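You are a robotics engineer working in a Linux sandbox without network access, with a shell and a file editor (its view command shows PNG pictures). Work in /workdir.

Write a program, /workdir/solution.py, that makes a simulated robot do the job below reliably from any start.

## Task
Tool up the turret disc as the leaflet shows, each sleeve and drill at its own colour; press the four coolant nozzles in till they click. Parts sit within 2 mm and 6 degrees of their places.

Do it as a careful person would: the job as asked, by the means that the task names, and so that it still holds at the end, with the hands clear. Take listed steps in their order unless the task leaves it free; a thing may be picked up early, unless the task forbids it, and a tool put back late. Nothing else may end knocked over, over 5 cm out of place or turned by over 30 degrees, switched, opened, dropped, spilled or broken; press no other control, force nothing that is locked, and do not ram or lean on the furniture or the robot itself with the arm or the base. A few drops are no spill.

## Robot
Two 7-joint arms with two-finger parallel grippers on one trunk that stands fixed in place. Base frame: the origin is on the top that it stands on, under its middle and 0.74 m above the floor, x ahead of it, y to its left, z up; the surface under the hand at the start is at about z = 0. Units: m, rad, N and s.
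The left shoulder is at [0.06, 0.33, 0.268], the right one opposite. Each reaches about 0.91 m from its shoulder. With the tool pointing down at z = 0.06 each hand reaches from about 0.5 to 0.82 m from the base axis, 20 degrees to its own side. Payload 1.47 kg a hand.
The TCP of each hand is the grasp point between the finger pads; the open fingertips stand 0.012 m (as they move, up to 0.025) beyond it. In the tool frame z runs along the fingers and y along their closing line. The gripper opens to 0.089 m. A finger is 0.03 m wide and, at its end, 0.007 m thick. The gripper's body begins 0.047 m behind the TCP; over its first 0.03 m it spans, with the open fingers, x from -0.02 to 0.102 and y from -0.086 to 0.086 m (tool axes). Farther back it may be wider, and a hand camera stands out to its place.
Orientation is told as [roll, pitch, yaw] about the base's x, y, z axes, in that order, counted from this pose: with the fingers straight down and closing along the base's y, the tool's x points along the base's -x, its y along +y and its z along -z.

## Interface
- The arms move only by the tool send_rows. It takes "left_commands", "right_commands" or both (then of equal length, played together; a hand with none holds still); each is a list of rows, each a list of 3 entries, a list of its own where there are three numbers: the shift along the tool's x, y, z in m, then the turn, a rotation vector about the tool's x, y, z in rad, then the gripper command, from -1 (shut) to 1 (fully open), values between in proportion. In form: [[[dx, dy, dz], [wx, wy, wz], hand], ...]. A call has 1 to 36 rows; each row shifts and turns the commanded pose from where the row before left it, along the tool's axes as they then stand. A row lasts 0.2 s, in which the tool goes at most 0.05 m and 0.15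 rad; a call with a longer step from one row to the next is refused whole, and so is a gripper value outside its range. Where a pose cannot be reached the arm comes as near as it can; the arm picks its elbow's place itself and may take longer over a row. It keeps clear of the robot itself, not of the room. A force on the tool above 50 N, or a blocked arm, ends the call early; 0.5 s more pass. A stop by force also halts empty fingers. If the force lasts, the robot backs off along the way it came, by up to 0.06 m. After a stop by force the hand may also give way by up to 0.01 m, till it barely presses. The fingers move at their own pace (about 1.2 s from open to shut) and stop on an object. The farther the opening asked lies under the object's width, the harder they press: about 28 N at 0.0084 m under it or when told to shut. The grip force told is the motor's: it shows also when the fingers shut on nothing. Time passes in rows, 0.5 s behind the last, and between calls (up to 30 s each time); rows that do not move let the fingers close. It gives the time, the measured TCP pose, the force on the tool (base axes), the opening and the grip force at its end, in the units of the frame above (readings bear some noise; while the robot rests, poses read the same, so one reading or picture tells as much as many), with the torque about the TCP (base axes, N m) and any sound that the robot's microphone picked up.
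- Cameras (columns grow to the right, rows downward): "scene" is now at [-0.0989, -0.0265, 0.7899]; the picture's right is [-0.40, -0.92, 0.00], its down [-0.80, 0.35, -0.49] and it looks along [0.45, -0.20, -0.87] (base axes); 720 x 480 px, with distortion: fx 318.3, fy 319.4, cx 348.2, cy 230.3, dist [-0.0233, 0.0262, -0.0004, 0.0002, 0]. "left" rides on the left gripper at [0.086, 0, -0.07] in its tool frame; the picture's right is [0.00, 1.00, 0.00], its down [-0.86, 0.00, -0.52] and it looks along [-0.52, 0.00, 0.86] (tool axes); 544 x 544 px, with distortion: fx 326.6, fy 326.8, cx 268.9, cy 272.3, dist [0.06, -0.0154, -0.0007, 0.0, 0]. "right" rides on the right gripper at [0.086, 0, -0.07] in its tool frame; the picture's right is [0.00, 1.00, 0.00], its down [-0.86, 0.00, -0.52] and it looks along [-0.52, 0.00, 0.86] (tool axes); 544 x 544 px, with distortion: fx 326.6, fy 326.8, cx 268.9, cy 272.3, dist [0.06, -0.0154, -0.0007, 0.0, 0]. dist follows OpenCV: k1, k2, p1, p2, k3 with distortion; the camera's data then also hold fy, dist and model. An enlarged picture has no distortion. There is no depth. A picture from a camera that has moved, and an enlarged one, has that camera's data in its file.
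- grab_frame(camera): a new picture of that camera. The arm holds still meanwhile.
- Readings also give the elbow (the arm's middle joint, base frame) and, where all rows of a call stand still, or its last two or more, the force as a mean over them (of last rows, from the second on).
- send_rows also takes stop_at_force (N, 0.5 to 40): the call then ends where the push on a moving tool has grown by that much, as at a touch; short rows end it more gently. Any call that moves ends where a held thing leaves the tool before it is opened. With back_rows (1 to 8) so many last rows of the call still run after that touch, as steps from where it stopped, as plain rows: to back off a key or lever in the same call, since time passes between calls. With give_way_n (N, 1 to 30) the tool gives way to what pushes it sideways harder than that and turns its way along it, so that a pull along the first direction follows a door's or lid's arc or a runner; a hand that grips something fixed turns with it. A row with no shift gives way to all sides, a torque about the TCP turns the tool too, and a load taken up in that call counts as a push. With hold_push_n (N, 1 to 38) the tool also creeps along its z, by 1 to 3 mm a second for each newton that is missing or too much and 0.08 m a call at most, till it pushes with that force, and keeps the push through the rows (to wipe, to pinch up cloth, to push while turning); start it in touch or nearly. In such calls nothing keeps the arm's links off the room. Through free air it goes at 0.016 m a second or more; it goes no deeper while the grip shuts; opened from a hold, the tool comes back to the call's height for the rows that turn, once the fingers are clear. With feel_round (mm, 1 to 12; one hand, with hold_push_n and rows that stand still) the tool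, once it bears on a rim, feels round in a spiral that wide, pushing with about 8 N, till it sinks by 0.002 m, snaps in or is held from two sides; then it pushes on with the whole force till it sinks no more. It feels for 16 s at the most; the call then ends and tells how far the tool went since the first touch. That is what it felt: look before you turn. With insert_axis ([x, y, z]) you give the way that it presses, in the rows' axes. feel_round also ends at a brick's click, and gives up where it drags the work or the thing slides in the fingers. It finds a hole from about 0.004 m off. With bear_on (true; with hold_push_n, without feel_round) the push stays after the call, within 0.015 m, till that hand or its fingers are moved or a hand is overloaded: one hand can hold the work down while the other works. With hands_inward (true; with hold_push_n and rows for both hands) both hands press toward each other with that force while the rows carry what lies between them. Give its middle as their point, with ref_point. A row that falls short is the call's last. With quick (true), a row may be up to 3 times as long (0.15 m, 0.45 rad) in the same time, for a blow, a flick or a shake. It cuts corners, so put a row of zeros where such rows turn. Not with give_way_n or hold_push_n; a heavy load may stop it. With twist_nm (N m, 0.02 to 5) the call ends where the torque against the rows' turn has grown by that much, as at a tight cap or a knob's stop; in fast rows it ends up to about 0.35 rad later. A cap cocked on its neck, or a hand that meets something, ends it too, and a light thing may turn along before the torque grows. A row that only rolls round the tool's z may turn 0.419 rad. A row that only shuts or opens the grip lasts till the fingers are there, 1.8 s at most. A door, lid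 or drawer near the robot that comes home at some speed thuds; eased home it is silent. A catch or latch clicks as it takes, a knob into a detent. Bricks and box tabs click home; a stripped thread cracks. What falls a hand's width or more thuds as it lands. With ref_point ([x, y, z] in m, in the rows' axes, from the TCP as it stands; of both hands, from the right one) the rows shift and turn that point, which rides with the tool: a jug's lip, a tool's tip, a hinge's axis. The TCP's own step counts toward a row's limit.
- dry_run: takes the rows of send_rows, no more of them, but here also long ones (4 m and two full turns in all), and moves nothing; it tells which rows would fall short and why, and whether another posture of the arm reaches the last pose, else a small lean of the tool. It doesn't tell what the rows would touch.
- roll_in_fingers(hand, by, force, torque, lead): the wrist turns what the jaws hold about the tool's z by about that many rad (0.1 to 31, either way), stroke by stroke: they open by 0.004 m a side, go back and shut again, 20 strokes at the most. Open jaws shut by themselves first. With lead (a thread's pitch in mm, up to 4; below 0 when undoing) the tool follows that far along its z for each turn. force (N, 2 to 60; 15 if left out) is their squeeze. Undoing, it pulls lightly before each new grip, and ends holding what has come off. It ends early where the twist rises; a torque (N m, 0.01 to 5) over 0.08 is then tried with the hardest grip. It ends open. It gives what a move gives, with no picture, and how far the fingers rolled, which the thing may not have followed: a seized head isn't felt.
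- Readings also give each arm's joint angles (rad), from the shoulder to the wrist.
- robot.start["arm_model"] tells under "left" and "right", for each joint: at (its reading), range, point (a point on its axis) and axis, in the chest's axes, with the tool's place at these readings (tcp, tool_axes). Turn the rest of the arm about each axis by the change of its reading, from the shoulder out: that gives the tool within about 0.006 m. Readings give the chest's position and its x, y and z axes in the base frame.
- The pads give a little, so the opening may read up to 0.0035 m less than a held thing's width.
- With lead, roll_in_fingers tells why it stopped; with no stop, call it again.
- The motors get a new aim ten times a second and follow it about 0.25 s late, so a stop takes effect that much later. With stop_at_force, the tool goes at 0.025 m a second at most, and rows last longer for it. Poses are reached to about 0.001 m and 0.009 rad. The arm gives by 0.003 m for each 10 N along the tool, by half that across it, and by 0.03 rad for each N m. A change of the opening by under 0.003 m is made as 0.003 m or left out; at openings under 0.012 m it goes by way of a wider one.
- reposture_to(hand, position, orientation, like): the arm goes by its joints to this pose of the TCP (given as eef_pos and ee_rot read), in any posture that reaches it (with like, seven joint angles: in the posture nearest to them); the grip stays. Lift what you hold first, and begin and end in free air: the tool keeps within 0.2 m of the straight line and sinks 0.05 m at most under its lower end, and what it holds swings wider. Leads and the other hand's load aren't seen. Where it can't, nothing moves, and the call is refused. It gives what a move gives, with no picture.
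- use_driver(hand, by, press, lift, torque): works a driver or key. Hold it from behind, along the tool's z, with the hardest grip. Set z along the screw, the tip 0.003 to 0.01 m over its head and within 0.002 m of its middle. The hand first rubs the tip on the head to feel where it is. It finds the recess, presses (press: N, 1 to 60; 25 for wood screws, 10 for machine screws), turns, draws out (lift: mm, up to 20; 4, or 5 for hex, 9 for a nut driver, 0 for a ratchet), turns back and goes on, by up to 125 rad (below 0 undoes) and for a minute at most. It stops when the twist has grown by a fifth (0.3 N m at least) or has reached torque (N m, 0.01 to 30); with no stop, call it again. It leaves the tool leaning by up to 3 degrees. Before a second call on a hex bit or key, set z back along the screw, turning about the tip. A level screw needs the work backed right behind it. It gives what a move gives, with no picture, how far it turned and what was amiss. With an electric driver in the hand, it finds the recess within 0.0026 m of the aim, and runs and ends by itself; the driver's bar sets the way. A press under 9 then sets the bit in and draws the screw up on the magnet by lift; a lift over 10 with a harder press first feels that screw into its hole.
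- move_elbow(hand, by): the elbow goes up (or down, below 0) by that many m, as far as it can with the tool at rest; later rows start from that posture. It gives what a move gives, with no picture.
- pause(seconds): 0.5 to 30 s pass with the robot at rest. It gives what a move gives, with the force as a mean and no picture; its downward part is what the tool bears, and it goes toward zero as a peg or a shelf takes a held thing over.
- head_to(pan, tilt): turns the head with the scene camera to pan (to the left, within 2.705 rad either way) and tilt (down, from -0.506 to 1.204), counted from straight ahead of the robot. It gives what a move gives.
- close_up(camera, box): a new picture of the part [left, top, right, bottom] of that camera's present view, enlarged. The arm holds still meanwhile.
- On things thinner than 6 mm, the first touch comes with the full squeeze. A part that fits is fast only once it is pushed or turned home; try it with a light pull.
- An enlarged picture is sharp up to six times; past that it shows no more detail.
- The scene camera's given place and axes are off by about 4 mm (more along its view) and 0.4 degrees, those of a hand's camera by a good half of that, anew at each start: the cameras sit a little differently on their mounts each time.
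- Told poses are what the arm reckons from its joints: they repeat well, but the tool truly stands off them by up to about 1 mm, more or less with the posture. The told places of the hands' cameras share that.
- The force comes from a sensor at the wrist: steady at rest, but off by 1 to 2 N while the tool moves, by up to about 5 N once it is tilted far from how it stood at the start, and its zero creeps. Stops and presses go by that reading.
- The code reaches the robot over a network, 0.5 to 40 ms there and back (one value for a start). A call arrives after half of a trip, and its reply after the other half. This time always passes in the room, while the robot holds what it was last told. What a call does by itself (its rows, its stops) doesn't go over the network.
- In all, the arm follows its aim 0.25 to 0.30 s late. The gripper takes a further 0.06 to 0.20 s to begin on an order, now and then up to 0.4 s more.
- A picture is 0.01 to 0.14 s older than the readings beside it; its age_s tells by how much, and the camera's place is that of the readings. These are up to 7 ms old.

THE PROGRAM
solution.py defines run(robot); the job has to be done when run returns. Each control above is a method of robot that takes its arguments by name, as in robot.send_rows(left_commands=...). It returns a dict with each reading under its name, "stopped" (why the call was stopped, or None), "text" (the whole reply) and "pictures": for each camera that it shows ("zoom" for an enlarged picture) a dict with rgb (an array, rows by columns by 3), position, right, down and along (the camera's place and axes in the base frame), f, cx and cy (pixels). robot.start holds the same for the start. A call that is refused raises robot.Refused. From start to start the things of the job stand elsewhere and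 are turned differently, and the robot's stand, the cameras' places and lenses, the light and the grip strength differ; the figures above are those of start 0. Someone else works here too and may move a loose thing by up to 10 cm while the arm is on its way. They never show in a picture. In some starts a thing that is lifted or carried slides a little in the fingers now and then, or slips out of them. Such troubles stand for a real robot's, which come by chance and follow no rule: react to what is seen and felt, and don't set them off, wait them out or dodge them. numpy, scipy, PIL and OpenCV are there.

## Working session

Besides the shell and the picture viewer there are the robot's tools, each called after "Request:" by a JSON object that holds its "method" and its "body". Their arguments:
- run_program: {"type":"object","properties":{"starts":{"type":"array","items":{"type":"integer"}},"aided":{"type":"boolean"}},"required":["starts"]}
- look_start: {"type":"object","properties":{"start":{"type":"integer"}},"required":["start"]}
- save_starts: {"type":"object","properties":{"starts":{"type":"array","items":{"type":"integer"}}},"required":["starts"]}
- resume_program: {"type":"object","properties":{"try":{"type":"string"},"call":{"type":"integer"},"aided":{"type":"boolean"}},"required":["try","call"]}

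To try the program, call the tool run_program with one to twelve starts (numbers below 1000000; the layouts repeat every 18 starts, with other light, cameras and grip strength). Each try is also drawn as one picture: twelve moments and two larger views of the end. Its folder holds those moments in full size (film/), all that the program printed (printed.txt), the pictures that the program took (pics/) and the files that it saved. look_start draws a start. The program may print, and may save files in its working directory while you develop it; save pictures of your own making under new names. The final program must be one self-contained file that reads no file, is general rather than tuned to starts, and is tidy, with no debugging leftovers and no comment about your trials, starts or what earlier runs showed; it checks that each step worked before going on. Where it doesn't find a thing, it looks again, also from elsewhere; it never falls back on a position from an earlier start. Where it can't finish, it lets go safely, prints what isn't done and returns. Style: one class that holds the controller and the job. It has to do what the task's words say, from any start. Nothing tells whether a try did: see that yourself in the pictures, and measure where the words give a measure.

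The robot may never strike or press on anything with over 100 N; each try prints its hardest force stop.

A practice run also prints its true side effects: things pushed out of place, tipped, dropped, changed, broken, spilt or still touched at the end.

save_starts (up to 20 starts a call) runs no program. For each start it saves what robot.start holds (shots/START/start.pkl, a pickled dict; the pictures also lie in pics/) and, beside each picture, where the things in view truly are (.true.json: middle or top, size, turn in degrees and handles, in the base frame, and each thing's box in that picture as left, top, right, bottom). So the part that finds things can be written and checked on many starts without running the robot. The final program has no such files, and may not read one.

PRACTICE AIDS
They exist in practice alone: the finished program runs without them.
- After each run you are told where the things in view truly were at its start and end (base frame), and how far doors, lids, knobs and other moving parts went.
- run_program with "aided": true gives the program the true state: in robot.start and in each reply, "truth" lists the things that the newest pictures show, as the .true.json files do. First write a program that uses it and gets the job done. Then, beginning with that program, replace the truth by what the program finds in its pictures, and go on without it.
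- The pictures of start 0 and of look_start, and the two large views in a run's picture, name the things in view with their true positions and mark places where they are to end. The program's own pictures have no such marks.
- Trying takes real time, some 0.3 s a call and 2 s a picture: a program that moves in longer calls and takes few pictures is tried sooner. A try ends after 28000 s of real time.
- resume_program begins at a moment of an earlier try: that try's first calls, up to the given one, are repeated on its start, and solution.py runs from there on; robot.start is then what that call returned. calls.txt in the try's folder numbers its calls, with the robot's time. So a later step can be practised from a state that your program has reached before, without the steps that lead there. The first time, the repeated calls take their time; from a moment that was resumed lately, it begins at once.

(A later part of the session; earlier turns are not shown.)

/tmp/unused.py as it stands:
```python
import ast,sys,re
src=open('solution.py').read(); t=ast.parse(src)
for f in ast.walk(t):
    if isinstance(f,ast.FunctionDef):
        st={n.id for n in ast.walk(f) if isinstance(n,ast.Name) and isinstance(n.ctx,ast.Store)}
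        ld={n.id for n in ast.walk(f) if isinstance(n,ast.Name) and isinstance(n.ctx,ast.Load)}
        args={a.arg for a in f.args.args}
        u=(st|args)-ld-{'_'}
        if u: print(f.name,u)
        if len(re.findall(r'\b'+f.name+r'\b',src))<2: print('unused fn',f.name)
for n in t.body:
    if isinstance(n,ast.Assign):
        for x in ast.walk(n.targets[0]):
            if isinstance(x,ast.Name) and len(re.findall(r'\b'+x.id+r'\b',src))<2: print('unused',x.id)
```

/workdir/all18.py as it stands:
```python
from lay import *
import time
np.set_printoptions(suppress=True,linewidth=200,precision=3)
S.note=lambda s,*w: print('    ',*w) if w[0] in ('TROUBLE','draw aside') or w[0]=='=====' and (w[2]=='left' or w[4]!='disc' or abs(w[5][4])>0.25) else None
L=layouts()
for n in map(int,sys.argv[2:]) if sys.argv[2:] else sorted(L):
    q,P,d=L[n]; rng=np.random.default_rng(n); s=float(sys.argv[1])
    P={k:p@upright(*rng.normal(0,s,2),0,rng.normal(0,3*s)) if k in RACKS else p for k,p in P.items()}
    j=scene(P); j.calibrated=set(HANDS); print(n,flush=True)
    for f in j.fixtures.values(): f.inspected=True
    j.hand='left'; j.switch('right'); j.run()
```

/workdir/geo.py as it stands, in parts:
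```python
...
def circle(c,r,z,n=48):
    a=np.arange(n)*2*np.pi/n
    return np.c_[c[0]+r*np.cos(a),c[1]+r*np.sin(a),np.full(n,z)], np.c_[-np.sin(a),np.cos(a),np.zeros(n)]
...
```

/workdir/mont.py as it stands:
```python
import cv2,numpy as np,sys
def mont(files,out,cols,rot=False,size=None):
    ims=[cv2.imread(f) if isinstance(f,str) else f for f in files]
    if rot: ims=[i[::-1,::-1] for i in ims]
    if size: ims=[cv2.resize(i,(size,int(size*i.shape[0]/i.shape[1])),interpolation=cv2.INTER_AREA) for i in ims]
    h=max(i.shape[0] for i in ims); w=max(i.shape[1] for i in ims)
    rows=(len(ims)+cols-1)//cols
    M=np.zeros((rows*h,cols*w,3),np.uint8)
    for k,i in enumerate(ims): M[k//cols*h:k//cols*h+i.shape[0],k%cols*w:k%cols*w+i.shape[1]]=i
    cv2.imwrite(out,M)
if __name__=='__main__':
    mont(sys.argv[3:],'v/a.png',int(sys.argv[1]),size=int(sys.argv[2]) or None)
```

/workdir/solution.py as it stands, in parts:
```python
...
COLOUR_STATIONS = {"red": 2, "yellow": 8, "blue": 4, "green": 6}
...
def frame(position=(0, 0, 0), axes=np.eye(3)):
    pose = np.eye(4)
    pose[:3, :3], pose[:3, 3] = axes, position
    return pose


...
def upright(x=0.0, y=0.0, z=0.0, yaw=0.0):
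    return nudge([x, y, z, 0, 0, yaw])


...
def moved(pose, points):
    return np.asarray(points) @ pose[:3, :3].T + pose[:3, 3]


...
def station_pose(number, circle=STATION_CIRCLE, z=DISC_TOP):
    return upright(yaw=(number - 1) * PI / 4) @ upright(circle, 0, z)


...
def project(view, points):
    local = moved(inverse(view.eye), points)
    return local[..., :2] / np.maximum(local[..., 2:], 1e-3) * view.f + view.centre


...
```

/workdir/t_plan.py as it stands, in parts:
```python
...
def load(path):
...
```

```bash
cd /workdir; grep -v -E "\] (fit|spot) " runs/044_start73/log.txt | cut -c1-190 | head -90
```

```text
[355s c262 v47] respot gold carrier [-0.149 -0.079  0.001  0.     0.    -0.105]
[364s c270 v51] spotted gold holder [0.257 0.037 0.05 ] -0.0 0.25 [ 0.272  0.028  0.047  0.655 -3.055  0.057]
[400s c273 v52] colours [[1.340000033378601, 2.440000057220459, 2.9700000286102295, 0.14000000059604645], [1.6399999856948853, 0.8600000143051147, 0.009999999776482582, 2.8399999141693115], 
[407s c279 v54] spotted gold holder [0.172 0.037 0.05 ] -0.0 0.23 [ 0.147 -0.018  0.076  2.602 -1.208 -0.672]
[449s c285 v56] spotted gold holder [ 0.257 -0.048  0.11 ] -0.0 0.16 [ 0.267  0.028  0.076 -2.417 -0.649  0.085]
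[490s c295 v58] spotted gold holder [0.257 0.122 0.05 ] 0.29 0.73 [ 0.172  0.155  0.025  2.922 -1.148 -0.002]
[523s c297 v58] unwound [0.072, 0.702, 1.518, 1.716, -0.709, 1.424, -0.248] [1.182, -0.218, 0.03, 1.719, 0.005, 1.642, -0.735] None
[547s c318 v60] respot disc [-0.002  0.002 -0.    -0.    -0.    -0.   ]
[583s c345 v70] calibrated 8 [ 1.32 -0.4  -4.14 -3.69 -0.06  3.78 -1.45  1.36 -0.28 -0.53 -0.58 -3.59] 0.247
[587s c347 v70] unwound [-0.073, 0.843, 1.688, 1.58, -0.84, 1.653, -0.286] [1.018, -0.222, 0.012, 1.723, 0.003, 1.637, -0.843] None
[596s c353 v72] confirmed 0.26 0.71 [ 0.172  0.155  0.024 -2.912  1.169 -0.002] -1.0
[633s c357 v72] ===== gold holder right to table [ 1.32  0.49  0.03  1.05 -0.   -0.  ] [-0.43  0.33  0.03  0.95  0.    0.  ] 3 0.046 0.0235
[648s c363 v73] down None [-0.8  0.  -0.5] [ 0.33 -0.45 -0.41 -0.54  0.65 -2.42]
[650s c364 v73] shut 0.046 [-0.1 -0.1 -0.5] [ 0.39 -0.23 -0.41 -0.54  0.65 -2.42]
[662s c368 v73] lower stopped in row 15 (r [-0.6 -0.4 -5.5] [ 0.66  0.36 -4.1   0.54  3.35  0.02]
[673s c376 v75] spotted gold holder [ 0.368 -0.462  0.05 ] 0.39 0.88 [ 0.368 -0.463  0.024  0.813 -3.033 -0.005]
[684s c382 v77] confirmed 0.33 0.81 [ 0.368 -0.463  0.025  0.813 -3.032 -0.011] -1.0
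[684s c383 v77] ===== gold holder right to table [-0.45  0.33  0.05  4.12  1.1  -0.01] [-0.58  0.57  0.04  4.25 -0.47 -0.  ] 2 0.02 0.0516
[710s c386 v78] TROUBLE the gold holder is not where it was
[724s c393 v80] spotted gold holder [ 0.368 -0.463  0.05 ] 0.37 0.85 [ 0.41  -0.403  0.024  0.835 -3.026  0.001]
[765s c399 v82] confirmed 0.3 0.79 [ 0.41  -0.403  0.024  0.834 -3.025 -0.012] -1.0
[765s c400 v82] ===== gold holder right to table [-0.22  0.36  0.06  5.48  0.95 -0.  ] [-0.4   0.5   0.03  3.54 -0.63 -0.  ] 3 0.02 0.0544
[803s c405 v83] down None [-0.7 -0.6 -0.5] [-0.85  0.25 -0.15  2.84  4.6  -3.15]
[804s c406 v83] shut 0.0199 [-0.5 -0.7 -0.5] [-1.01  0.29 -0.21  2.84  4.6  -3.15]
[816s c410 v83] lower stopped in row 17 (r [-0.4 -0.2 -3.7] [ 0.34 -0.02  0.26  0.09  0.72  4.44]
[830s c418 v85] spotted gold holder [ 0.492 -0.524  0.05 ] 0.28 0.74 [ 0.491 -0.525  0.023 -1.205 -1.202  1.203]
[871s c424 v87] confirmed 0.31 0.78 [ 0.491 -0.525  0.022 -1.2   -1.207  1.203] 0.01
[871s c425 v87] ===== gold holder right to table [-0.4   0.47  0.04  1.97  1.09  0.01] [-0.4   0.36  0.03  2.49 -0.47  0.  ] 2 0.0597 0.0057
[895s c431 v88] down None [-0.2 -0.8 -0.4] [-0.28  0.31 -0.19  0.41 -4.95  3.55]
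[897s c432 v88] shut 0.058 [-0.8 -0.7  0.2] [-0.1  -0.18 -0.51  0.85 -4.93  1.25]
[907s c436 v88] lower stopped in row 17 (r [-0.7 -0.7 -5.7] [-0.32  0.25 -0.34  1.14  3.19 -0.53]
[920s c444 v90] spotted gold holder [ 0.38  -0.456  0.05 ] 0.27 0.73 [ 0.379 -0.457  0.02   0.406 -1.53   0.412]
[960s c450 v92] confirmed 0.25 0.74 [ 0.38  -0.457  0.021  0.407 -1.536  0.419] -0.0
[960s c451 v92] ===== gold holder right to disc [-0.45  0.33  0.04  4.12  1.26  0.01] [ 0.97  0.35  0.1   4.52 -0.31  0.  ] 0 0.046 0.0
[980s c456 v93] down None [-0.6 -0.9 -0.4] [0.38 0.12 0.15 8.43 0.54 1.  ]
[982s c457 v93] shut 0.046 [-0.9 -1.4 -0.4] [0.35 0.07 0.07 8.43 0.54 1.  ]
[986s c460 v93] DROP gold holder tool [ 0.3755 -0.4227  0.1944] home [0.25642991 0.0374018  0.03926431] stopped in row 6 (right hand): the held thing left the tool; the commanded pose is now
[986s c460 v93] TROUBLE the gold holder slipped out of the fingers
[994s c464 v94] respot orange carrier [-0.008  0.002  0.001 -0.     0.    -0.   ]
[1008s c472 v98] spotted gold holder [ 0.395 -0.406  0.05 ] -0.0 0.27 [ 0.387 -0.423  0.196 -0.041 -1.184  0.697]
[1042s c475 v99] respot gold carrier [-0.149 -0.079  0.001 -0.    -0.    -0.105]
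[1051s c483 v103] spotted gold holder [0.256 0.037 0.05 ] -0.0 0.0 [ 0.395 -0.406  0.173  0.496 -1.338  0.605]
[1096s c490 v105] spotted gold holder [ 0.31  -0.406  0.05 ] 0.0 0.44 [ 0.404 -0.413  0.175  0.58  -1.232  0.513]
[1125s c496 v107] spotted gold holder [ 0.395 -0.491  0.05 ] 0.3 0.77 [ 0.412 -0.515  0.022  1.39  -0.851 -0.849]
[1166s c502 v109] confirmed 0.29 0.8 [ 0.412 -0.514  0.023  1.395 -0.858 -0.843] -0.0
[1166s c503 v109] ===== gold holder right to table [-0.49  0.41  0.04  5.68  1.09  0.  ] [-0.81  0.33  0.03  3.42 -0.47 -0.  ] 2 0.0597 0.0057
[1189s c508 v110] down None [-0.7 -0.9 -0.4] [ 0.28  0.14 -0.46  4.04  1.6   1.66]
[1191s c509 v110] shut 0.058 [-0.6 -1.4 -0.4] [ 0.37  0.58 -0.51  5.59  1.58 -0.18]
[1204s c513 v110] lower stopped in row 17 (r [-0.7 -0.8 -6. ] [-0.21  0.3  -0.41 -0.23 -3.35  1.9 ]
[1218s c521 v112] spotted gold holder [ 0.273 -0.554  0.05 ] 0.31 0.78 [ 0.274 -0.553  0.019 -1.593 -0.91  -1.58 ]
[1259s c527 v114] confirmed 0.26 0.72 [ 0.274 -0.553  0.021 -1.582 -0.911 -1.575] -0.0
[1259s c528 v114] ===== gold holder right to disc [-0.73  0.3   0.03  4.92 -0.63 -0.01] [ 0.95  0.35  0.1   1.4   0.94 -0.  ] 0 0.046 0.0014
[1276s c533 v115] down None [-0.6 -0.6 -0.7] [ 0.29 -0.06  0.18  0.96 -1.29  0.04]
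[1278s c534 v115] shut 0.046 [ 0.2 -1.1 -0.6] [ 0.25 -0.14  0.21  2.16 -2.29  1.64]
[1286s c539 v117] held 0.78 [-1.1  0.  -2.3  0.4 18.3  0.3]
[1292s c541 v117] lower stopped in row 16 (r [-0.7 -0.5 -4.6] [-2.18 -0.47  1.65 -2.07  0.14  1.84]
[1292s c541 v117] proud -2.7
[1300s c546 v117] lower stopped in row 6 (ri [-0.6 -0.7 -0.6] [0.04 0.11 1.66 2.   3.   0.31]
[1301s c547 v117] press [ 0.2  0.1 -0.1] [0.1 0.4 3.9] False
[1302s c548 v117] press [ 0.2  0.1 -0.2] [-1.7 -1.6  9.4] False
[1303s c549 v117] press [ 0.2  0.1 -0.2] [-1.6 -0.9 12.8] False
[1304s c550 v117] pushed False [ 0.04 -0.18  1.76  2.    3.    1.31]
[1308s c553 v118] sits 0.89 [ 0.3 -0.2 -1.4  0.6 -5.1 -0.9]
[1312s c555 v118] unwound [-0.318, -0.682, 1.632, 2.346, -0.161, 1.187, 2.059] [0.923, -0.216, 0.026, 1.716, 0.007, 1.644, 1.74] None
[1319s c557 v118] real time 1550.5086555480957 cpu 832.421029941
```

```bash
cd /workdir && ./build final && awk 'length>120' solution.py; grep -n -i -E "note\(|debug|start [0-9]|run [0-9]" solution.py; python3 /tmp/unused.py; python3 all18.py 0.002 1 | tail -2; diff final_v13.py solution.py; cp solution.py final_v14.py
```

```text
unused fn __init__
1
     draw aside boring holder orange carrier -0.0020721841380013095 [ 0.008 -0.006] 0.007836371458740443
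720,721c720,721
<         agree = float((found & (np.abs(offset - rates @ step) < 1.0)).mean())
<         return agree
---
>         agreeing = found & (np.abs(offset - rates @ step) < 1.0)
>         return float(agreeing.mean())
1141a1142
>         self.unwind()
1153d1153
<         self.unwind()
1166,1168c1166,1170
<         evidence, agree, pose = max(found, key=lambda match: match[0])
<         if evidence < 0.08:
<             return None
---
>         evidence, _, pose = max(found, key=lambda match: match[0])
>         return self.confirm(part, pose) if evidence > 0.08 else None
> 
>     def confirm(self, part, pose):
>         """Looks closely at a likely pose of a lost part, with either hand; gives the pose if the part is there."""
1170,1171c1172,1177
<         views = self.views_of(middle[:3, 3], 0.07, PI / 4)
<         if len(views) < 2:
---
>         for hand in sorted(HANDS, key=lambda hand: hand != self.hand):
>             self.use(hand)
>             views = self.views_of(middle[:3, 3], 0.07, PI / 4)
>             if len(views) == 2:
>                 break
>         else:
1510c1516
<                     stopped = self.send(self.straight(take, shift @ take, 0.002) + [shift @ take], stop_at_force=30)
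---
>                     self.send(self.straight(take, shift @ take, 0.002) + [shift @ take], stop_at_force=30)
```

Request:
{"method": "run_program", "body": {"starts": [80,81,82,83,84,85,86,87,88,89,90,91]}}

```text
start 80: the program ran to its end; ended at 701 s after 530 calls; force stops 0; side effects: none; picture: runs/045_start80/film.png
truly, at the start (base frame, m): black roughing holder middle [0.326, -0.426, 0.035], turned -95.0 degrees; silver finishing holder middle [0.259, -0.025, 0.035], turned 85.0 degrees; gold threading holder middle [0.382, -0.038, 0.035], turned 85.0 degrees; orange blanking stopper middle [0.451, -0.422, 0.036], turned -95.0 degrees; boring holder middle [0.319, -0.047, 0.041], turned 85.0 degrees; boring holder middle [0.443, -0.058, 0.041], turned 85.0 degrees; boring holder middle [0.265, -0.407, 0.041], turned -95.0 degrees; boring holder middle [0.389, -0.419, 0.041], turned -95.0 degrees; green reducing sleeve middle [0.434, -0.578, 0.023], turned -124.0 degrees; machine reamer middle [0.272, 0.111, 0.063], turned -92.0 degrees; red reducing sleeve middle [0.481, -0.609, 0.023], turned -124.0 degrees; yellow reducing sleeve middle [0.528, -0.64, 0.023], turned -124.0 degrees; core drill middle [0.384, 0.107, 0.054], turned -92.0 degrees; blue reducing sleeve middle [0.388, -0.547, 0.023], turned -124.0 degrees; stub drill middle [0.44, 0.105, 0.059], turned -92.0 degrees; coolant nozzle middle [0.36, -0.589, 0.038], turned -124.0 degrees
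truly, at the end (base frame, m): black roughing holder middle [0.242, -0.22, 0.065], turned -180.0 degrees; silver finishing holder middle [0.35, -0.332, 0.065], turned -90.0 degrees; gold threading holder middle [0.35, -0.11, 0.065], turned 90.0 degrees; orange blanking stopper middle [0.442, -0.22, 0.066], turned -90.0 degrees; boring holder middle [0.283, -0.153, 0.071], turned 135.0 degrees; boring holder middle [0.283, -0.287, 0.071], turned -135.0 degrees; boring holder middle [0.417, -0.287, 0.071], turned -45.0 degrees; boring holder middle [0.417, -0.153, 0.071], turned 45.0 degrees; green reducing sleeve middle [0.415, -0.156, 0.101], turned -76.0 degrees; machine reamer middle [0.415, -0.156, 0.137], turned -136.0 degrees; red reducing sleeve middle [0.286, -0.285, 0.101], turned -75.0 degrees; spotting drill middle [0.285, -0.286, 0.123], turned -135.0 degrees; yellow reducing sleeve middle [0.285, -0.155, 0.101], turned -44.0 degrees; core drill middle [0.285, -0.155, 0.128], turned -105.0 degrees; stub drill middle [0.416, -0.285, 0.133], turned -135.0 degrees; coolant nozzle middle [0.313, -0.257, 0.088], turned -70.0 degrees

start 81: the program ran to its end; ended at 700 s after 516 calls; force stops 0; side effects: none; picture: runs/045_start81/film.png
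truly, at the start (base frame, m): black roughing holder middle [0.224, -0.459, 0.035], turned -97.0 degrees; gold threading holder middle [0.348, 0.02, 0.035], turned 96.0 degrees; orange blanking stopper middle [0.349, -0.459, 0.036], turned -97.0 degrees; boring holder middle [0.288, -0.002, 0.041], turned 96.0 degrees; boring holder middle [0.411, 0.012, 0.041], turned 96.0 degrees; boring holder middle [0.164, -0.439, 0.041], turned -97.0 degrees; boring holder middle [0.287, -0.454, 0.041], turned -97.0 degrees; green reducing sleeve middle [0.307, -0.593, 0.023], turned -82.0 degrees; machine reamer middle [0.368, 0.124, 0.063], turned -69.0 degrees; red reducing sleeve middle [0.362, -0.586, 0.023], turned -82.0 degrees; spotting drill middle [0.421, 0.145, 0.049], turned -69.0 degrees; yellow reducing sleeve middle [0.418, -0.578, 0.023], turned -82.0 degrees; core drill middle [0.473, 0.165, 0.054], turned -69.0 degrees; blue reducing sleeve middle [0.251, -0.601, 0.023], turned -82.0 degrees; stub drill middle [0.525, 0.186, 0.059], turned -69.0 degrees; coolant nozzle middle [0.258, -0.65, 0.038], turned -82.0 degrees
truly, at the end (base frame, m): black roughing holder middle [0.242, -0.22, 0.065], turned -180.0 degrees; silver finishing holder middle [0.35, -0.332, 0.065], turned -91.0 degrees; gold threading holder middle [0.35, -0.11, 0.065], turned 90.0 degrees; orange blanking stopper middle [0.442, -0.22, 0.066], turned -90.0 degrees; boring holder middle [0.283, -0.153, 0.071], turned 135.0 degrees; boring holder middle [0.283, -0.287, 0.071], turned -134.0 degrees; boring holder middle [0.417, -0.287, 0.071], turned -44.0 degrees; boring holder middle [0.417, -0.153, 0.071], turned 45.0 degrees; green reducing sleeve middle [0.415, -0.155, 0.101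], turned -15.0 degrees; machine reamer middle [0.415, -0.155, 0.137], turned -105.0 degrees; red reducing sleeve middle [0.285, -0.285, 0.101], turned -45.0 degrees; spotting drill middle [0.285, -0.285, 0.123], turned -105.0 degrees; yellow reducing sleeve middle [0.285, -0.155, 0.101], turned -15.0 degrees; core drill middle [0.285, -0.155, 0.128], turned -75.0 degrees; blue reducing sleeve middle [0.415, -0.285, 0.101], turned -15.0 degrees; stub drill middle [0.415, -0.285, 0.133], turned -105.0 degrees

start 82: the program ran to its end; ended at 695 s after 515 calls; force stops 0; side effects: none; picture: runs/045_start82/film.png
truly, at the start (base frame, m): black roughing holder middle [0.32, -0.432, 0.035], turned -76.0 degrees; silver finishing holder middle [0.28, -0.031, 0.035], turned 88.0 degrees; gold threading holder middle [0.404, -0.037, 0.035], turned 88.0 degrees; orange blanking stopper middle [0.437, -0.387, 0.036], turned -76.0 degrees; boring holder middle [0.341, -0.05, 0.041], turned 88.0 degrees; boring holder middle [0.465, -0.054, 0.041], turned 88.0 degrees; boring holder middle [0.257, -0.435, 0.041], turned -76.0 degrees; boring holder middle [0.377, -0.405, 0.041], turned -76.0 degrees; green reducing sleeve middle [0.308, -0.594, 0.023], turned -109.0 degrees; machine reamer middle [0.375, 0.078, 0.063], turned -89.0 degrees; red reducing sleeve middle [0.361, -0.613, 0.023], turned -109.0 degrees; spotting drill middle [0.431, 0.079, 0.049], turned -89.0 degrees; yellow reducing sleeve middle [0.414, -0.631, 0.023], turned -109.0 degrees; core drill middle [0.487, 0.081, 0.054], turned -89.0 degrees; blue reducing sleeve middle [0.255, -0.576, 0.023], turned -109.0 degrees; stub drill middle [0.543, 0.082, 0.059], turned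 -89.0 degrees
truly, at the end (base frame, m): black roughing holder middle [0.242, -0.22, 0.065], turned 180.0 degrees; silver finishing holder middle [0.35, -0.332, 0.065], turned -90.0 degrees; gold threading holder middle [0.35, -0.11, 0.065], turned 90.0 degrees; orange blanking stopper middle [0.442, -0.22, 0.066], turned -90.0 degrees; boring holder middle [0.283, -0.153, 0.071], turned 135.0 degrees; boring holder middle [0.283, -0.287, 0.071], turned -135.0 degrees; boring holder middle [0.417, -0.288, 0.071], turned -45.0 degrees; boring holder middle [0.417, -0.153, 0.071], turned 45.0 degrees; green reducing sleeve middle [0.416, -0.155, 0.101], turned -45.0 degrees; machine reamer middle [0.416, -0.155, 0.137], turned -105.0 degrees; red reducing sleeve middle [0.285, -0.285, 0.101], turned -45.0 degrees; spotting drill middle [0.285, -0.285, 0.123], turned -144.0 degrees; yellow reducing sleeve middle [0.285, -0.155, 0.101], turned -51.0 degrees; core drill middle [0.286, -0.155, 0.128], turned -105.0 degrees; blue reducing sleeve middle [0.415, -0.285, 0.101], turned -45.0 degrees; stub drill middle [0.415, -0.285, 0.133], turned -135.0 degrees

start 83: the program ran to its end; ended at 716 s after 518 calls; force stops 0; side effects: none; picture: runs/045_start83/film.png
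truly, at the start (base frame, m): black roughing holder middle [0.255, -0.455, 0.035], turned -99.0 degrees; silver finishing holder middle [0.16, 0.0, 0.035], turned 89.0 degrees; gold threading holder middle [0.284, -0.003, 0.035], turned 89.0 degrees; orange blanking stopper middle [0.38, -0.459, 0.036], turned -99.0 degrees; boring holder middle [0.221, -0.018, 0.041], turned 89.0 degrees; boring holder middle [0.345, -0.019, 0.041], turned 89.0 degrees; boring holder middle [0.196, -0.432, 0.041], turned -99.0 degrees; boring holder middle [0.318, -0.452, 0.041], turned -99.0 degrees; green reducing sleeve middle [0.299, -0.607, 0.023], turned -79.0 degrees; machine reamer middle [0.311, 0.115, 0.063], turned -55.0 degrees; red reducing sleeve middle [0.354, -0.597, 0.023], turned -79.0 degrees; spotting drill middle [0.357, 0.147, 0.049], turned -55.0 degrees; yellow reducing sleeve middle [0.409, -0.586, 0.023], turned -79.0 degrees; core drill middle [0.403, 0.179, 0.054], turned -55.0 degrees; blue reducing sleeve middle [0.244, -0.617, 0.023], turned -79.0 degrees; stub drill middle [0.449, 0.211, 0.059], turned -55.0 degrees
truly, at the end (base frame, m): black roughing holder middle [0.242, -0.22, 0.065], turned 180.0 degrees; silver finishing holder middle [0.35, -0.332, 0.065], turned -90.0 degrees; gold threading holder middle [0.35, -0.11, 0.065], turned 90.0 degrees; orange blanking stopper middle [0.442, -0.22, 0.066], turned -90.0 degrees; boring holder middle [0.283, -0.153, 0.071], turned 135.0 degrees; boring holder middle [0.283, -0.287, 0.071], turned -134.0 degrees; boring holder middle [0.417, -0.287, 0.071], turned -45.0 degrees; boring holder middle [0.417, -0.153, 0.071], turned 45.0 degrees; green reducing sleeve middle [0.416, -0.155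, 0.101], turned -15.0 degrees; machine reamer middle [0.416, -0.156, 0.137], turned -75.0 degrees; red reducing sleeve middle [0.286, -0.285, 0.101], turned -15.0 degrees; spotting drill middle [0.286, -0.285, 0.123], turned -105.0 degrees; yellow reducing sleeve middle [0.285, -0.155, 0.101], turned -16.0 degrees; core drill middle [0.286, -0.154, 0.128], turned -75.0 degrees; blue reducing sleeve middle [0.416, -0.285, 0.101], turned -15.0 degrees; stub drill middle [0.416, -0.285, 0.133], turned -105.0 degrees

start 84: the program ran to its end; ended at 752 s after 559 calls; force stops 0; side effects: none; picture: runs/045_start84/film.png
truly, at the start (base frame, m): black roughing holder middle [0.333, -0.425, 0.035], turned -107.0 degrees; silver finishing holder middle [0.238, -0.023, 0.035], turned 86.0 degrees; gold threading holder middle [0.362, -0.033, 0.035], turned 86.0 degrees; orange blanking stopper middle [0.457, -0.446, 0.036], turned -107.0 degrees; boring holder middle [0.299, -0.044, 0.041], turned 86.0 degrees; boring holder middle [0.423, -0.051, 0.041], turned 86.0 degrees; boring holder middle [0.278, -0.395, 0.041], turned -107.0 degrees; boring holder middle [0.396, -0.431, 0.041], turned -107.0 degrees; green reducing sleeve middle [0.261, -0.569, 0.023], turned -91.0 degrees; machine reamer middle [0.353, 0.136, 0.063], turned -102.0 degrees; red reducing sleeve middle [0.317, -0.57, 0.023], turned -91.0 degrees; spotting drill middle [0.408, 0.124, 0.049], turned -102.0 degrees; yellow reducing sleeve middle [0.373, -0.571, 0.023], turned -91.0 degrees; core drill middle [0.463, 0.112, 0.054], turned -102.0 degrees; blue reducing sleeve middle [0.205, -0.568, 0.023], turned -91.0 degrees; stub drill middle [0.517, 0.1, 0.059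], turned -102.0 degrees
truly, at the end (base frame, m): black roughing holder middle [0.242, -0.22, 0.065], turned -180.0 degrees; silver finishing holder middle [0.35, -0.332, 0.065], turned -90.0 degrees; gold threading holder middle [0.35, -0.11, 0.065], turned 90.0 degrees; orange blanking stopper middle [0.442, -0.22, 0.066], turned -90.0 degrees; boring holder middle [0.283, -0.153, 0.071], turned 135.0 degrees; boring holder middle [0.283, -0.287, 0.071], turned -135.0 degrees; boring holder middle [0.417, -0.287, 0.071], turned -45.0 degrees; boring holder middle [0.417, -0.153, 0.071], turned 45.0 degrees; green reducing sleeve middle [0.415, -0.155, 0.101], turned -15.0 degrees; machine reamer middle [0.415, -0.155, 0.137], turned -133.0 degrees; red reducing sleeve middle [0.285, -0.285, 0.101], turned -46.0 degrees; spotting drill middle [0.285, -0.285, 0.123], turned -135.0 degrees; yellow reducing sleeve middle [0.285, -0.155, 0.101], turned -15.0 degrees; core drill middle [0.285, -0.155, 0.128], turned -105.0 degrees; blue reducing sleeve middle [0.416, -0.285, 0.101], turned -20.0 degrees; stub drill middle [0.416, -0.285, 0.133], turned -135.0 degrees
Trying again, as the green drill slipped out of the fingers.

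start 85: the program ran to its end; ended at 684 s after 525 calls; force stops 0; side effects: none; picture: runs/045_start85/film.png
truly, at the start (base frame, m): black roughing holder middle [0.273, -0.43, 0.035], turned -78.0 degrees; gold threading holder middle [0.265, -0.02, 0.035], turned 112.0 degrees; orange blanking stopper middle [0.39, -0.389, 0.036], turned -78.0 degrees; boring holder middle [0.328, -0.011, 0.041], turned 112.0 degrees; boring holder middle [0.209, -0.431, 0.041], turned -78.0 degrees; boring holder middle [0.33, -0.405, 0.041], turned -78.0 degrees; green reducing sleeve middle [0.355, -0.568, 0.023], turned -96.0 degrees; machine reamer middle [0.328, 0.134, 0.063], turned -84.0 degrees; red reducing sleeve middle [0.411, -0.574, 0.023], turned -96.0 degrees; spotting drill middle [0.384, 0.139, 0.049], turned -84.0 degrees; yellow reducing sleeve middle [0.467, -0.58, 0.023], turned -96.0 degrees; core drill middle [0.44, 0.145, 0.054], turned -84.0 degrees; blue reducing sleeve middle [0.3, -0.562, 0.023], turned -96.0 degrees; stub drill middle [0.495, 0.15, 0.059], turned -84.0 degrees; coolant nozzle middle [0.294, -0.612, 0.038], turned -96.0 degrees; coolant nozzle middle [0.35, -0.618, 0.038], turned -96.0 degrees
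truly, at the end (base frame, m): black roughing holder middle [0.242, -0.22, 0.065], turned 180.0 degrees; silver finishing holder middle [0.35, -0.332, 0.065], turned -90.0 degrees; gold threading holder middle [0.35, -0.11, 0.065], turned 90.0 degrees; orange blanking stopper middle [0.442, -0.22, 0.067], turned -120.0 degrees; boring holder middle [0.283, -0.153, 0.071], turned 136.0 degrees; boring holder middle [0.283, -0.287, 0.071], turned -136.0 degrees; boring holder middle [0.417, -0.288, 0.071], turned -45.0 degrees; boring holder middle [0.417, -0.153, 0.071], turned 45.0 degrees; green reducing sleeve middle [0.415, -0.156, 0.101], turned -44.0 degrees; machine reamer middle [0.415, -0.156, 0.137], turned -105.0 degrees; red reducing sleeve middle [0.285, -0.285, 0.101], turned -45.0 degrees; spotting drill middle [0.285, -0.285, 0.123], turned -135.0 degrees; yellow reducing sleeve middle [0.285, -0.155, 0.101], turned -15.0 degrees; core drill middle [0.285, -0.155, 0.128], turned -104.0 degrees; blue reducing sleeve middle [0.415, -0.285, 0.101], turned -45.0 degrees; stub drill middle [0.415, -0.285, 0.133], turned -135.0 degrees

start 86: the program ran to its end; ended at 905 s after 640 calls; force stops 0; side effects: none; picture: runs/045_start86/film.png
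truly, at the start (base frame, m): black roughing holder middle [0.343, -0.418, 0.035], turned -72.0 degrees; gold threading holder middle [0.407, -0.013, 0.035], turned 104.0 degrees; orange blanking stopper middle [0.456, -0.364, 0.036], turned -72.0 degrees; boring holder middle [0.35, -0.043, 0.041], turned 104.0 degrees; boring holder middle [0.47, -0.012, 0.041], turned 104.0 degrees; boring holder middle [0.28, -0.425, 0.041], turned -72.0 degrees; boring holder middle [0.398, -0.386, 0.041], turned -72.0 degrees; green reducing sleeve middle [0.258, -0.532, 0.023], turned -95.0 degrees; red reducing sleeve middle [0.314, -0.537, 0.023], turned -95.0 degrees; spotting drill middle [0.374, 0.114, 0.049], turned -94.0 degrees; yellow reducing sleeve middle [0.37, -0.542, 0.023], turned -95.0 degrees; core drill middle [0.43, 0.11, 0.054], turned -94.0 degrees; blue reducing sleeve middle [0.202, -0.527, 0.023], turned -95.0 degrees; stub drill middle [0.486, 0.106, 0.059], turned -94.0 degrees; coolant nozzle middle [0.198, -0.577, 0.038], turned -95.0 degrees; coolant nozzle middle [0.254, -0.582, 0.038], turned -95.0 degrees
truly, at the end (base frame, m): black roughing holder middle [0.242, -0.22, 0.065], turned -180.0 degrees; silver finishing holder middle [0.35, -0.332, 0.065], turned -90.0 degrees; gold threading holder middle [0.35, -0.11, 0.065], turned 90.0 degrees; orange blanking stopper middle [0.442, -0.22, 0.067], turned -90.0 degrees; boring holder middle [0.283, -0.153, 0.071], turned 135.0 degrees; boring holder middle [0.283, -0.287, 0.071], turned -135.0 degrees; boring holder middle [0.417, -0.287, 0.071], turned -45.0 degrees; boring holder middle [0.417, -0.153, 0.071], turned 46.0 degrees; green reducing sleeve middle [0.416, -0.155, 0.101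], turned -19.0 degrees; machine reamer middle [0.416, -0.155, 0.137], turned -135.0 degrees; red reducing sleeve middle [0.285, -0.285, 0.101], turned -45.0 degrees; spotting drill middle [0.285, -0.286, 0.123], turned -135.0 degrees; yellow reducing sleeve middle [0.285, -0.155, 0.101], turned -15.0 degrees; core drill middle [0.285, -0.155, 0.128], turned -106.0 degrees; stub drill middle [0.416, -0.285, 0.133], turned -135.0 degrees; coolant nozzle middle [0.313, -0.258, 0.088], turned -11.0 degrees
Trying again, as the yellow sleeve slipped out of the fingers.

start 87: the program ran to its end; ended at 670 s after 503 calls; force stops 0; side effects: none; picture: runs/045_start87/film.png
truly, at the start (base frame, m): black roughing holder middle [0.281, -0.434, 0.035], turned -111.0 degrees; silver finishing holder middle [0.275, -0.041, 0.035], turned 107.0 degrees; gold threading holder middle [0.393, -0.006, 0.035], turned 107.0 degrees; boring holder middle [0.339, -0.039, 0.041], turned 107.0 degrees; boring holder middle [0.457, -0.001, 0.041], turned 107.0 degrees; boring holder middle [0.228, -0.399, 0.041], turned -111.0 degrees; boring holder middle [0.344, -0.444, 0.041], turned -111.0 degrees; green reducing sleeve middle [0.29, -0.606, 0.023], turned -72.0 degrees; machine reamer middle [0.338, 0.209, 0.063], turned -118.0 degrees; red reducing sleeve middle [0.343, -0.589, 0.023], turned -72.0 degrees; spotting drill middle [0.387, 0.182, 0.049], turned -118.0 degrees; yellow reducing sleeve middle [0.396, -0.572, 0.023], turned -72.0 degrees; core drill middle [0.436, 0.155, 0.054], turned -118.0 degrees; blue reducing sleeve middle [0.237, -0.624, 0.023], turned -72.0 degrees; stub drill middle [0.485, 0.129, 0.059], turned -118.0 degrees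; coolant nozzle middle [0.252, -0.671, 0.038], turned -72.0 degrees
truly, at the end (base frame, m): black roughing holder middle [0.242, -0.22, 0.065], turned -180.0 degrees; silver finishing holder middle [0.35, -0.332, 0.065], turned -90.0 degrees; gold threading holder middle [0.35, -0.11, 0.065], turned 90.0 degrees; orange blanking stopper middle [0.442, -0.22, 0.066], turned -90.0 degrees; boring holder middle [0.283, -0.153, 0.071], turned 135.0 degrees; boring holder middle [0.283, -0.287, 0.071], turned -136.0 degrees; boring holder middle [0.417, -0.287, 0.071], turned -45.0 degrees; boring holder middle [0.417, -0.153, 0.071], turned 45.0 degrees; green reducing sleeve middle [0.415, -0.155, 0.101], turned 15.0 degrees; machine reamer middle [0.416, -0.155, 0.137], turned -167.0 degrees; red reducing sleeve middle [0.286, -0.285, 0.101], turned -14.0 degrees; spotting drill middle [0.286, -0.285, 0.123], turned -165.0 degrees; core drill middle [0.286, -0.155, 0.128], turned -135.0 degrees; blue reducing sleeve middle [0.416, -0.285, 0.101], turned -15.0 degrees; stub drill middle [0.416, -0.285, 0.133], turned -165.0 degrees; coolant nozzle middle [0.388, -0.258, 0.088], turned -14.0 degrees

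start 88: the program ran to its end; ended at 730 s after 527 calls; force stops 0; side effects: none; picture: runs/045_start88/film.png
truly, at the start (base frame, m): black roughing holder middle [0.293, -0.457, 0.035], turned -89.0 degrees; silver finishing holder middle [0.246, 0.013, 0.035], turned 88.0 degrees; gold threading holder middle [0.37, 0.007, 0.035], turned 88.0 degrees; orange blanking stopper middle [0.417, -0.44, 0.036], turned -89.0 degrees; boring holder middle [0.308, -0.006, 0.041], turned 88.0 degrees; boring holder middle [0.432, -0.01, 0.041], turned 88.0 degrees; boring holder middle [0.231, -0.445, 0.041], turned -89.0 degrees; boring holder middle [0.355, -0.443, 0.041], turned -89.0 degrees; green reducing sleeve middle [0.251, -0.608, 0.023], turned -58.0 degrees; machine reamer middle [0.307, 0.135, 0.063], turned -96.0 degrees; red reducing sleeve middle [0.298, -0.579, 0.023], turned -58.0 degrees; spotting drill middle [0.363, 0.129, 0.049], turned -96.0 degrees; yellow reducing sleeve middle [0.346, -0.55, 0.023], turned -58.0 degrees; core drill middle [0.419, 0.124, 0.054], turned -96.0 degrees; blue reducing sleeve middle [0.203, -0.638, 0.023], turned -58.0 degrees; stub drill middle [0.474, 0.118, 0.059], turned -96.0 degrees
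truly, at the end (base frame, m): black roughing holder middle [0.242, -0.22, 0.065], turned -180.0 degrees; silver finishing holder middle [0.35, -0.332, 0.065], turned -90.0 degrees; gold threading holder middle [0.35, -0.11, 0.065], turned 90.0 degrees; orange blanking stopper middle [0.442, -0.22, 0.066], turned -90.0 degrees; boring holder middle [0.283, -0.153, 0.071], turned 135.0 degrees; boring holder middle [0.283, -0.287, 0.071], turned -136.0 degrees; boring holder middle [0.417, -0.287, 0.071], turned -45.0 degrees; boring holder middle [0.417, -0.153, 0.071], turned 44.0 degrees; green reducing sleeve middle [0.415, -0.155, 0.101], turned 19.0 degrees; machine reamer middle [0.415, -0.154, 0.137], turned -135.0 degrees; spotting drill middle [0.285, -0.285, 0.123], turned -164.0 degrees; core drill middle [0.285, -0.155, 0.128], turned -105.0 degrees; blue reducing sleeve middle [0.415, -0.285, 0.101], turned 15.0 degrees; stub drill middle [0.415, -0.285, 0.133], turned -135.0 degrees; coolant nozzle middle [0.388, -0.257, 0.088], turned 12.0 degrees; coolant nozzle middle [0.388, -0.182, 0.088], turned 15.0 degrees
Trying again, as the silver holder slipped out of the fingers.

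start 89: the program ran to its end; ended at 916 s after 625 calls; force stops 0; side effects: none; picture: runs/045_start89/film.png
truly, at the start (base frame, m): black roughing holder middle [0.293, -0.43, 0.035], turned -98.0 degrees; silver finishing holder middle [0.296, -0.022, 0.035], turned 86.0 degrees; gold threading holder middle [0.419, -0.032, 0.035], turned 86.0 degrees; orange blanking stopper middle [0.418, -0.431, 0.036], turned -98.0 degrees; boring holder middle [0.356, -0.043, 0.041], turned 86.0 degrees; boring holder middle [0.48, -0.051, 0.041], turned 86.0 degrees; boring holder middle [0.233, -0.408, 0.041], turned -98.0 degrees; boring holder middle [0.356, -0.426, 0.041], turned -98.0 degrees; green reducing sleeve middle [0.474, -0.568, 0.023], turned -127.0 degrees; machine reamer middle [0.346, 0.112, 0.063], turned -73.0 degrees; red reducing sleeve middle [0.519, -0.602, 0.023], turned -127.0 degrees; spotting drill middle [0.399, 0.128, 0.049], turned -73.0 degrees; yellow reducing sleeve middle [0.564, -0.635, 0.023], turned -127.0 degrees; core drill middle [0.453, 0.145, 0.054], turned -73.0 degrees; blue reducing sleeve middle [0.429, -0.535, 0.023], turned -127.0 degrees; stub drill middle [0.506, 0.162, 0.059], turned -73.0 degrees
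truly, at the end (base frame, m): black roughing holder middle [0.242, -0.22, 0.065], turned -180.0 degrees; silver finishing holder middle [0.35, -0.332, 0.065], turned -90.0 degrees; gold threading holder middle [0.35, -0.11, 0.065], turned 90.0 degrees; orange blanking stopper middle [0.442, -0.22, 0.067], turned -90.0 degrees; boring holder middle [0.283, -0.153, 0.071], turned 135.0 degrees; boring holder middle [0.283, -0.287, 0.071], turned -134.0 degrees; boring holder middle [0.417, -0.287, 0.071], turned -45.0 degrees; boring holder middle [0.417, -0.153, 0.071], turned 45.0 degrees; green reducing sleeve middle [0.415, -0.155, 0.101], turned 97.0 degrees; machine reamer middle [0.415, -0.155, 0.137], turned -105.0 degrees; red reducing sleeve middle [0.285, -0.285, 0.101], turned -79.0 degrees; spotting drill middle [0.285, -0.285, 0.123], turned -105.0 degrees; yellow reducing sleeve middle [0.285, -0.155, 0.101], turned -45.0 degrees; core drill middle [0.285, -0.156, 0.128], turned -75.0 degrees; blue reducing sleeve middle [0.416, -0.285, 0.101], turned -106.0 degrees; stub drill middle [0.416, -0.285, 0.133], turned -105.0 degrees
Trying again, as the green sleeve slipped out of the fingers.

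start 90: the program ran to its end; ended at 821 s after 596 calls; force stops 0; side effects: none; picture: runs/045_start90/film.png
truly, at the start (base frame, m): black roughing holder middle [0.303, -0.418, 0.035], turned -84.0 degrees; silver finishing holder middle [0.172, -0.054, 0.035], turned 97.0 degrees; gold threading holder middle [0.295, -0.039, 0.035], turned 97.0 degrees; orange blanking stopper middle [0.425, -0.388, 0.036], turned -84.0 degrees; boring holder middle [0.236, -0.062, 0.041], turned 97.0 degrees; boring holder middle [0.359, -0.046, 0.041], turned 97.0 degrees; boring holder middle [0.24, -0.412, 0.041], turned -84.0 degrees; boring holder middle [0.363, -0.398, 0.041], turned -84.0 degrees; green reducing sleeve middle [0.204, -0.543, 0.023], turned -87.0 degrees; machine reamer middle [0.224, 0.071, 0.063], turned -73.0 degrees; red reducing sleeve middle [0.26, -0.54, 0.023], turned -87.0 degrees; spotting drill middle [0.277, 0.088, 0.049], turned -73.0 degrees; yellow reducing sleeve middle [0.316, -0.536, 0.023], turned -87.0 degrees; core drill middle [0.331, 0.104, 0.054], turned -73.0 degrees; blue reducing sleeve middle [0.148, -0.546, 0.023], turned -87.0 degrees; stub drill middle [0.384, 0.121, 0.059], turned -73.0 degrees
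truly, at the end (base frame, m): black roughing holder middle [0.242, -0.22, 0.065], turned -180.0 degrees; silver finishing holder middle [0.35, -0.332, 0.065], turned -90.0 degrees; gold threading holder middle [0.35, -0.11, 0.065], turned 90.0 degrees; orange blanking stopper middle [0.442, -0.22, 0.066], turned -90.0 degrees; boring holder middle [0.283, -0.153, 0.071], turned 136.0 degrees; boring holder middle [0.283, -0.287, 0.071], turned -135.0 degrees; boring holder middle [0.417, -0.287, 0.071], turned -45.0 degrees; boring holder middle [0.417, -0.153, 0.071], turned 45.0 degrees; green reducing sleeve middle [0.415, -0.155, 0.101], turned -16.0 degrees; machine reamer middle [0.414, -0.155, 0.137], turned -105.0 degrees; red reducing sleeve middle [0.285, -0.285, 0.101], turned -15.0 degrees; spotting drill middle [0.285, -0.285, 0.123], turned -135.0 degrees; yellow reducing sleeve middle [0.285, -0.155, 0.101], turned -18.0 degrees; core drill middle [0.285, -0.154, 0.128], turned -105.0 degrees; blue reducing sleeve middle [0.416, -0.286, 0.101], turned -10.0 degrees; stub drill middle [0.415, -0.285, 0.133], turned -104.0 degrees
Trying again, as the nozzle slipped out of the fingers.

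start 91: the program ran to its end; ended at 847 s after 731 calls; force stops 0; side effects: none; picture: runs/045_start91/film.png
truly, at the start (base frame, m): black roughing holder middle [0.435, -0.278, 0.035], turned -47.0 degrees; gold threading holder middle [0.248, 0.052, 0.035], turned 122.0 degrees; orange blanking stopper middle [0.515, -0.182, 0.036], turned -47.0 degrees; boring holder middle [0.203, 0.007, 0.041], turned 122.0 degrees; boring holder middle [0.308, 0.073, 0.041], turned 122.0 degrees; boring holder middle [0.381, -0.311, 0.041], turned -47.0 degrees; boring holder middle [0.472, -0.227, 0.041], turned -47.0 degrees; green reducing sleeve middle [0.646, -0.304, 0.023], turned -36.0 degrees; machine reamer middle [0.02, 0.114, 0.063], turned -47.0 degrees; red reducing sleeve middle [0.679, -0.259, 0.023], turned -36.0 degrees; spotting drill middle [0.062, 0.152, 0.049], turned -47.0 degrees; yellow reducing sleeve middle [0.712, -0.214, 0.023], turned -36.0 degrees; core drill middle [0.103, 0.19, 0.054], turned -47.0 degrees; blue reducing sleeve middle [0.613, -0.349, 0.023], turned -36.0 degrees; stub drill middle [0.144, 0.228, 0.059], turned -47.0 degrees; coolant nozzle middle [0.653, -0.379, 0.038], turned -36.0 degrees
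truly, at the end (base frame, m): black roughing holder middle [0.256, -0.197, 0.065], turned -135.0 degrees; silver finishing holder middle [0.412, -0.199, 0.065], turned -45.0 degrees; gold threading holder middle [0.255, -0.042, 0.065], turned 135.0 degrees; orange blanking stopper middle [0.397, -0.055, 0.066], turned -45.0 degrees; boring holder middle [0.238, -0.12, 0.071], turned -179.0 degrees; boring holder middle [0.333, -0.215, 0.071], turned -90.0 degrees; boring holder middle [0.428, -0.12, 0.071], turned 0.0 degrees; boring holder middle [0.333, -0.025, 0.071], turned 90.0 degrees; green reducing sleeve middle [0.332, -0.028, 0.101], turned 0.0 degrees; machine reamer middle [0.332, -0.028, 0.137], turned 30.0 degrees; red reducing sleeve middle [0.333, -0.212, 0.101], turned -30.0 degrees; yellow reducing sleeve middle [0.241, -0.12, 0.101], turned 1.0 degrees; core drill middle [0.241, -0.119, 0.128], turned -29.0 degrees; blue reducing sleeve middle [0.425, -0.121, 0.101], turned 0.0 degrees; stub drill middle [0.424, -0.121, 0.133], turned -60.0 degrees; coolant nozzle middle [0.332, -0.173, 0.088], turned 1.0 degrees
```

```bash
cd /workdir && cat > endcheck.py <<'E'
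import glob,json,os,sys,cv2,numpy as np
from mont import mont
import final_v14 as S
ims=[]
for s in range(80,92):
    disc=S.upright(0.3325,-0.12,0,np.radians(-135)) if s%18==1 else S.upright(0.35,-0.22,0,np.pi)
    fs=sorted(glob.glob(f'runs/045_start{s}/pics/*_zoom.png'),key=lambda f:-int(os.path.basename(f).split('_')[0]))
    for c,n in S.COLOUR_STATIONS.items():
        noz=disc@S.station_pose(n,S.NOZZLE_CIRCLE,S.HUB_TOP); sl=disc@S.station_pose(n,z=0.116)
        for f in fs:
            j=json.load(open(f[:-3]+'json')); 
            v=S.Record(eye=S.frame(j['position'],np.transpose([j[k] for k in('right','down','along')])),f=j['f'],centre=np.array([j['cx'],j['cy']]))
            uv=S.project(v,np.array([sl[:3,3]]))[0]
            if abs(uv[0]-272)<40 and abs(uv[1]-230)<90 and j['f']>400: break
        im=cv2.imread(f); im=np.clip(im*min(2,170/np.percentile(im,85)),0,255).astype(np.uint8)
        t=S.project(v,S.moved(noz,[(0,0,0.026)]))[0]; cv2.circle(im,tuple(int(round(x)) for x in t),9,(255,0,255),1,cv2.LINE_AA)
        m=((t+uv)/2).astype(int); m=np.clip(m,130,414)
        im=cv2.resize(im[m[1]-130:m[1]+130,m[0]-130:m[0]+130],(225,225),interpolation=cv2.INTER_AREA)
        cv2.putText(im,f'{s} {c}',(3,15),0,0.5,(255,255,255),1); ims.append(im)
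mont(ims,'v/a.png',8)
E
python3 endcheck.py; cmp solution.py final_v14.py && cmp solution.py runs/045_start80/solution.py && echo same; cat runs/045_start*/printed.txt
```

```text
same
Trying again, as the green drill slipped out of the fingers.
Trying again, as the yellow sleeve slipped out of the fingers.
Trying again, as the silver holder slipped out of the fingers.
Trying again, as the green sleeve slipped out of the fingers.
Trying again, as the nozzle slipped out of the fingers.
```

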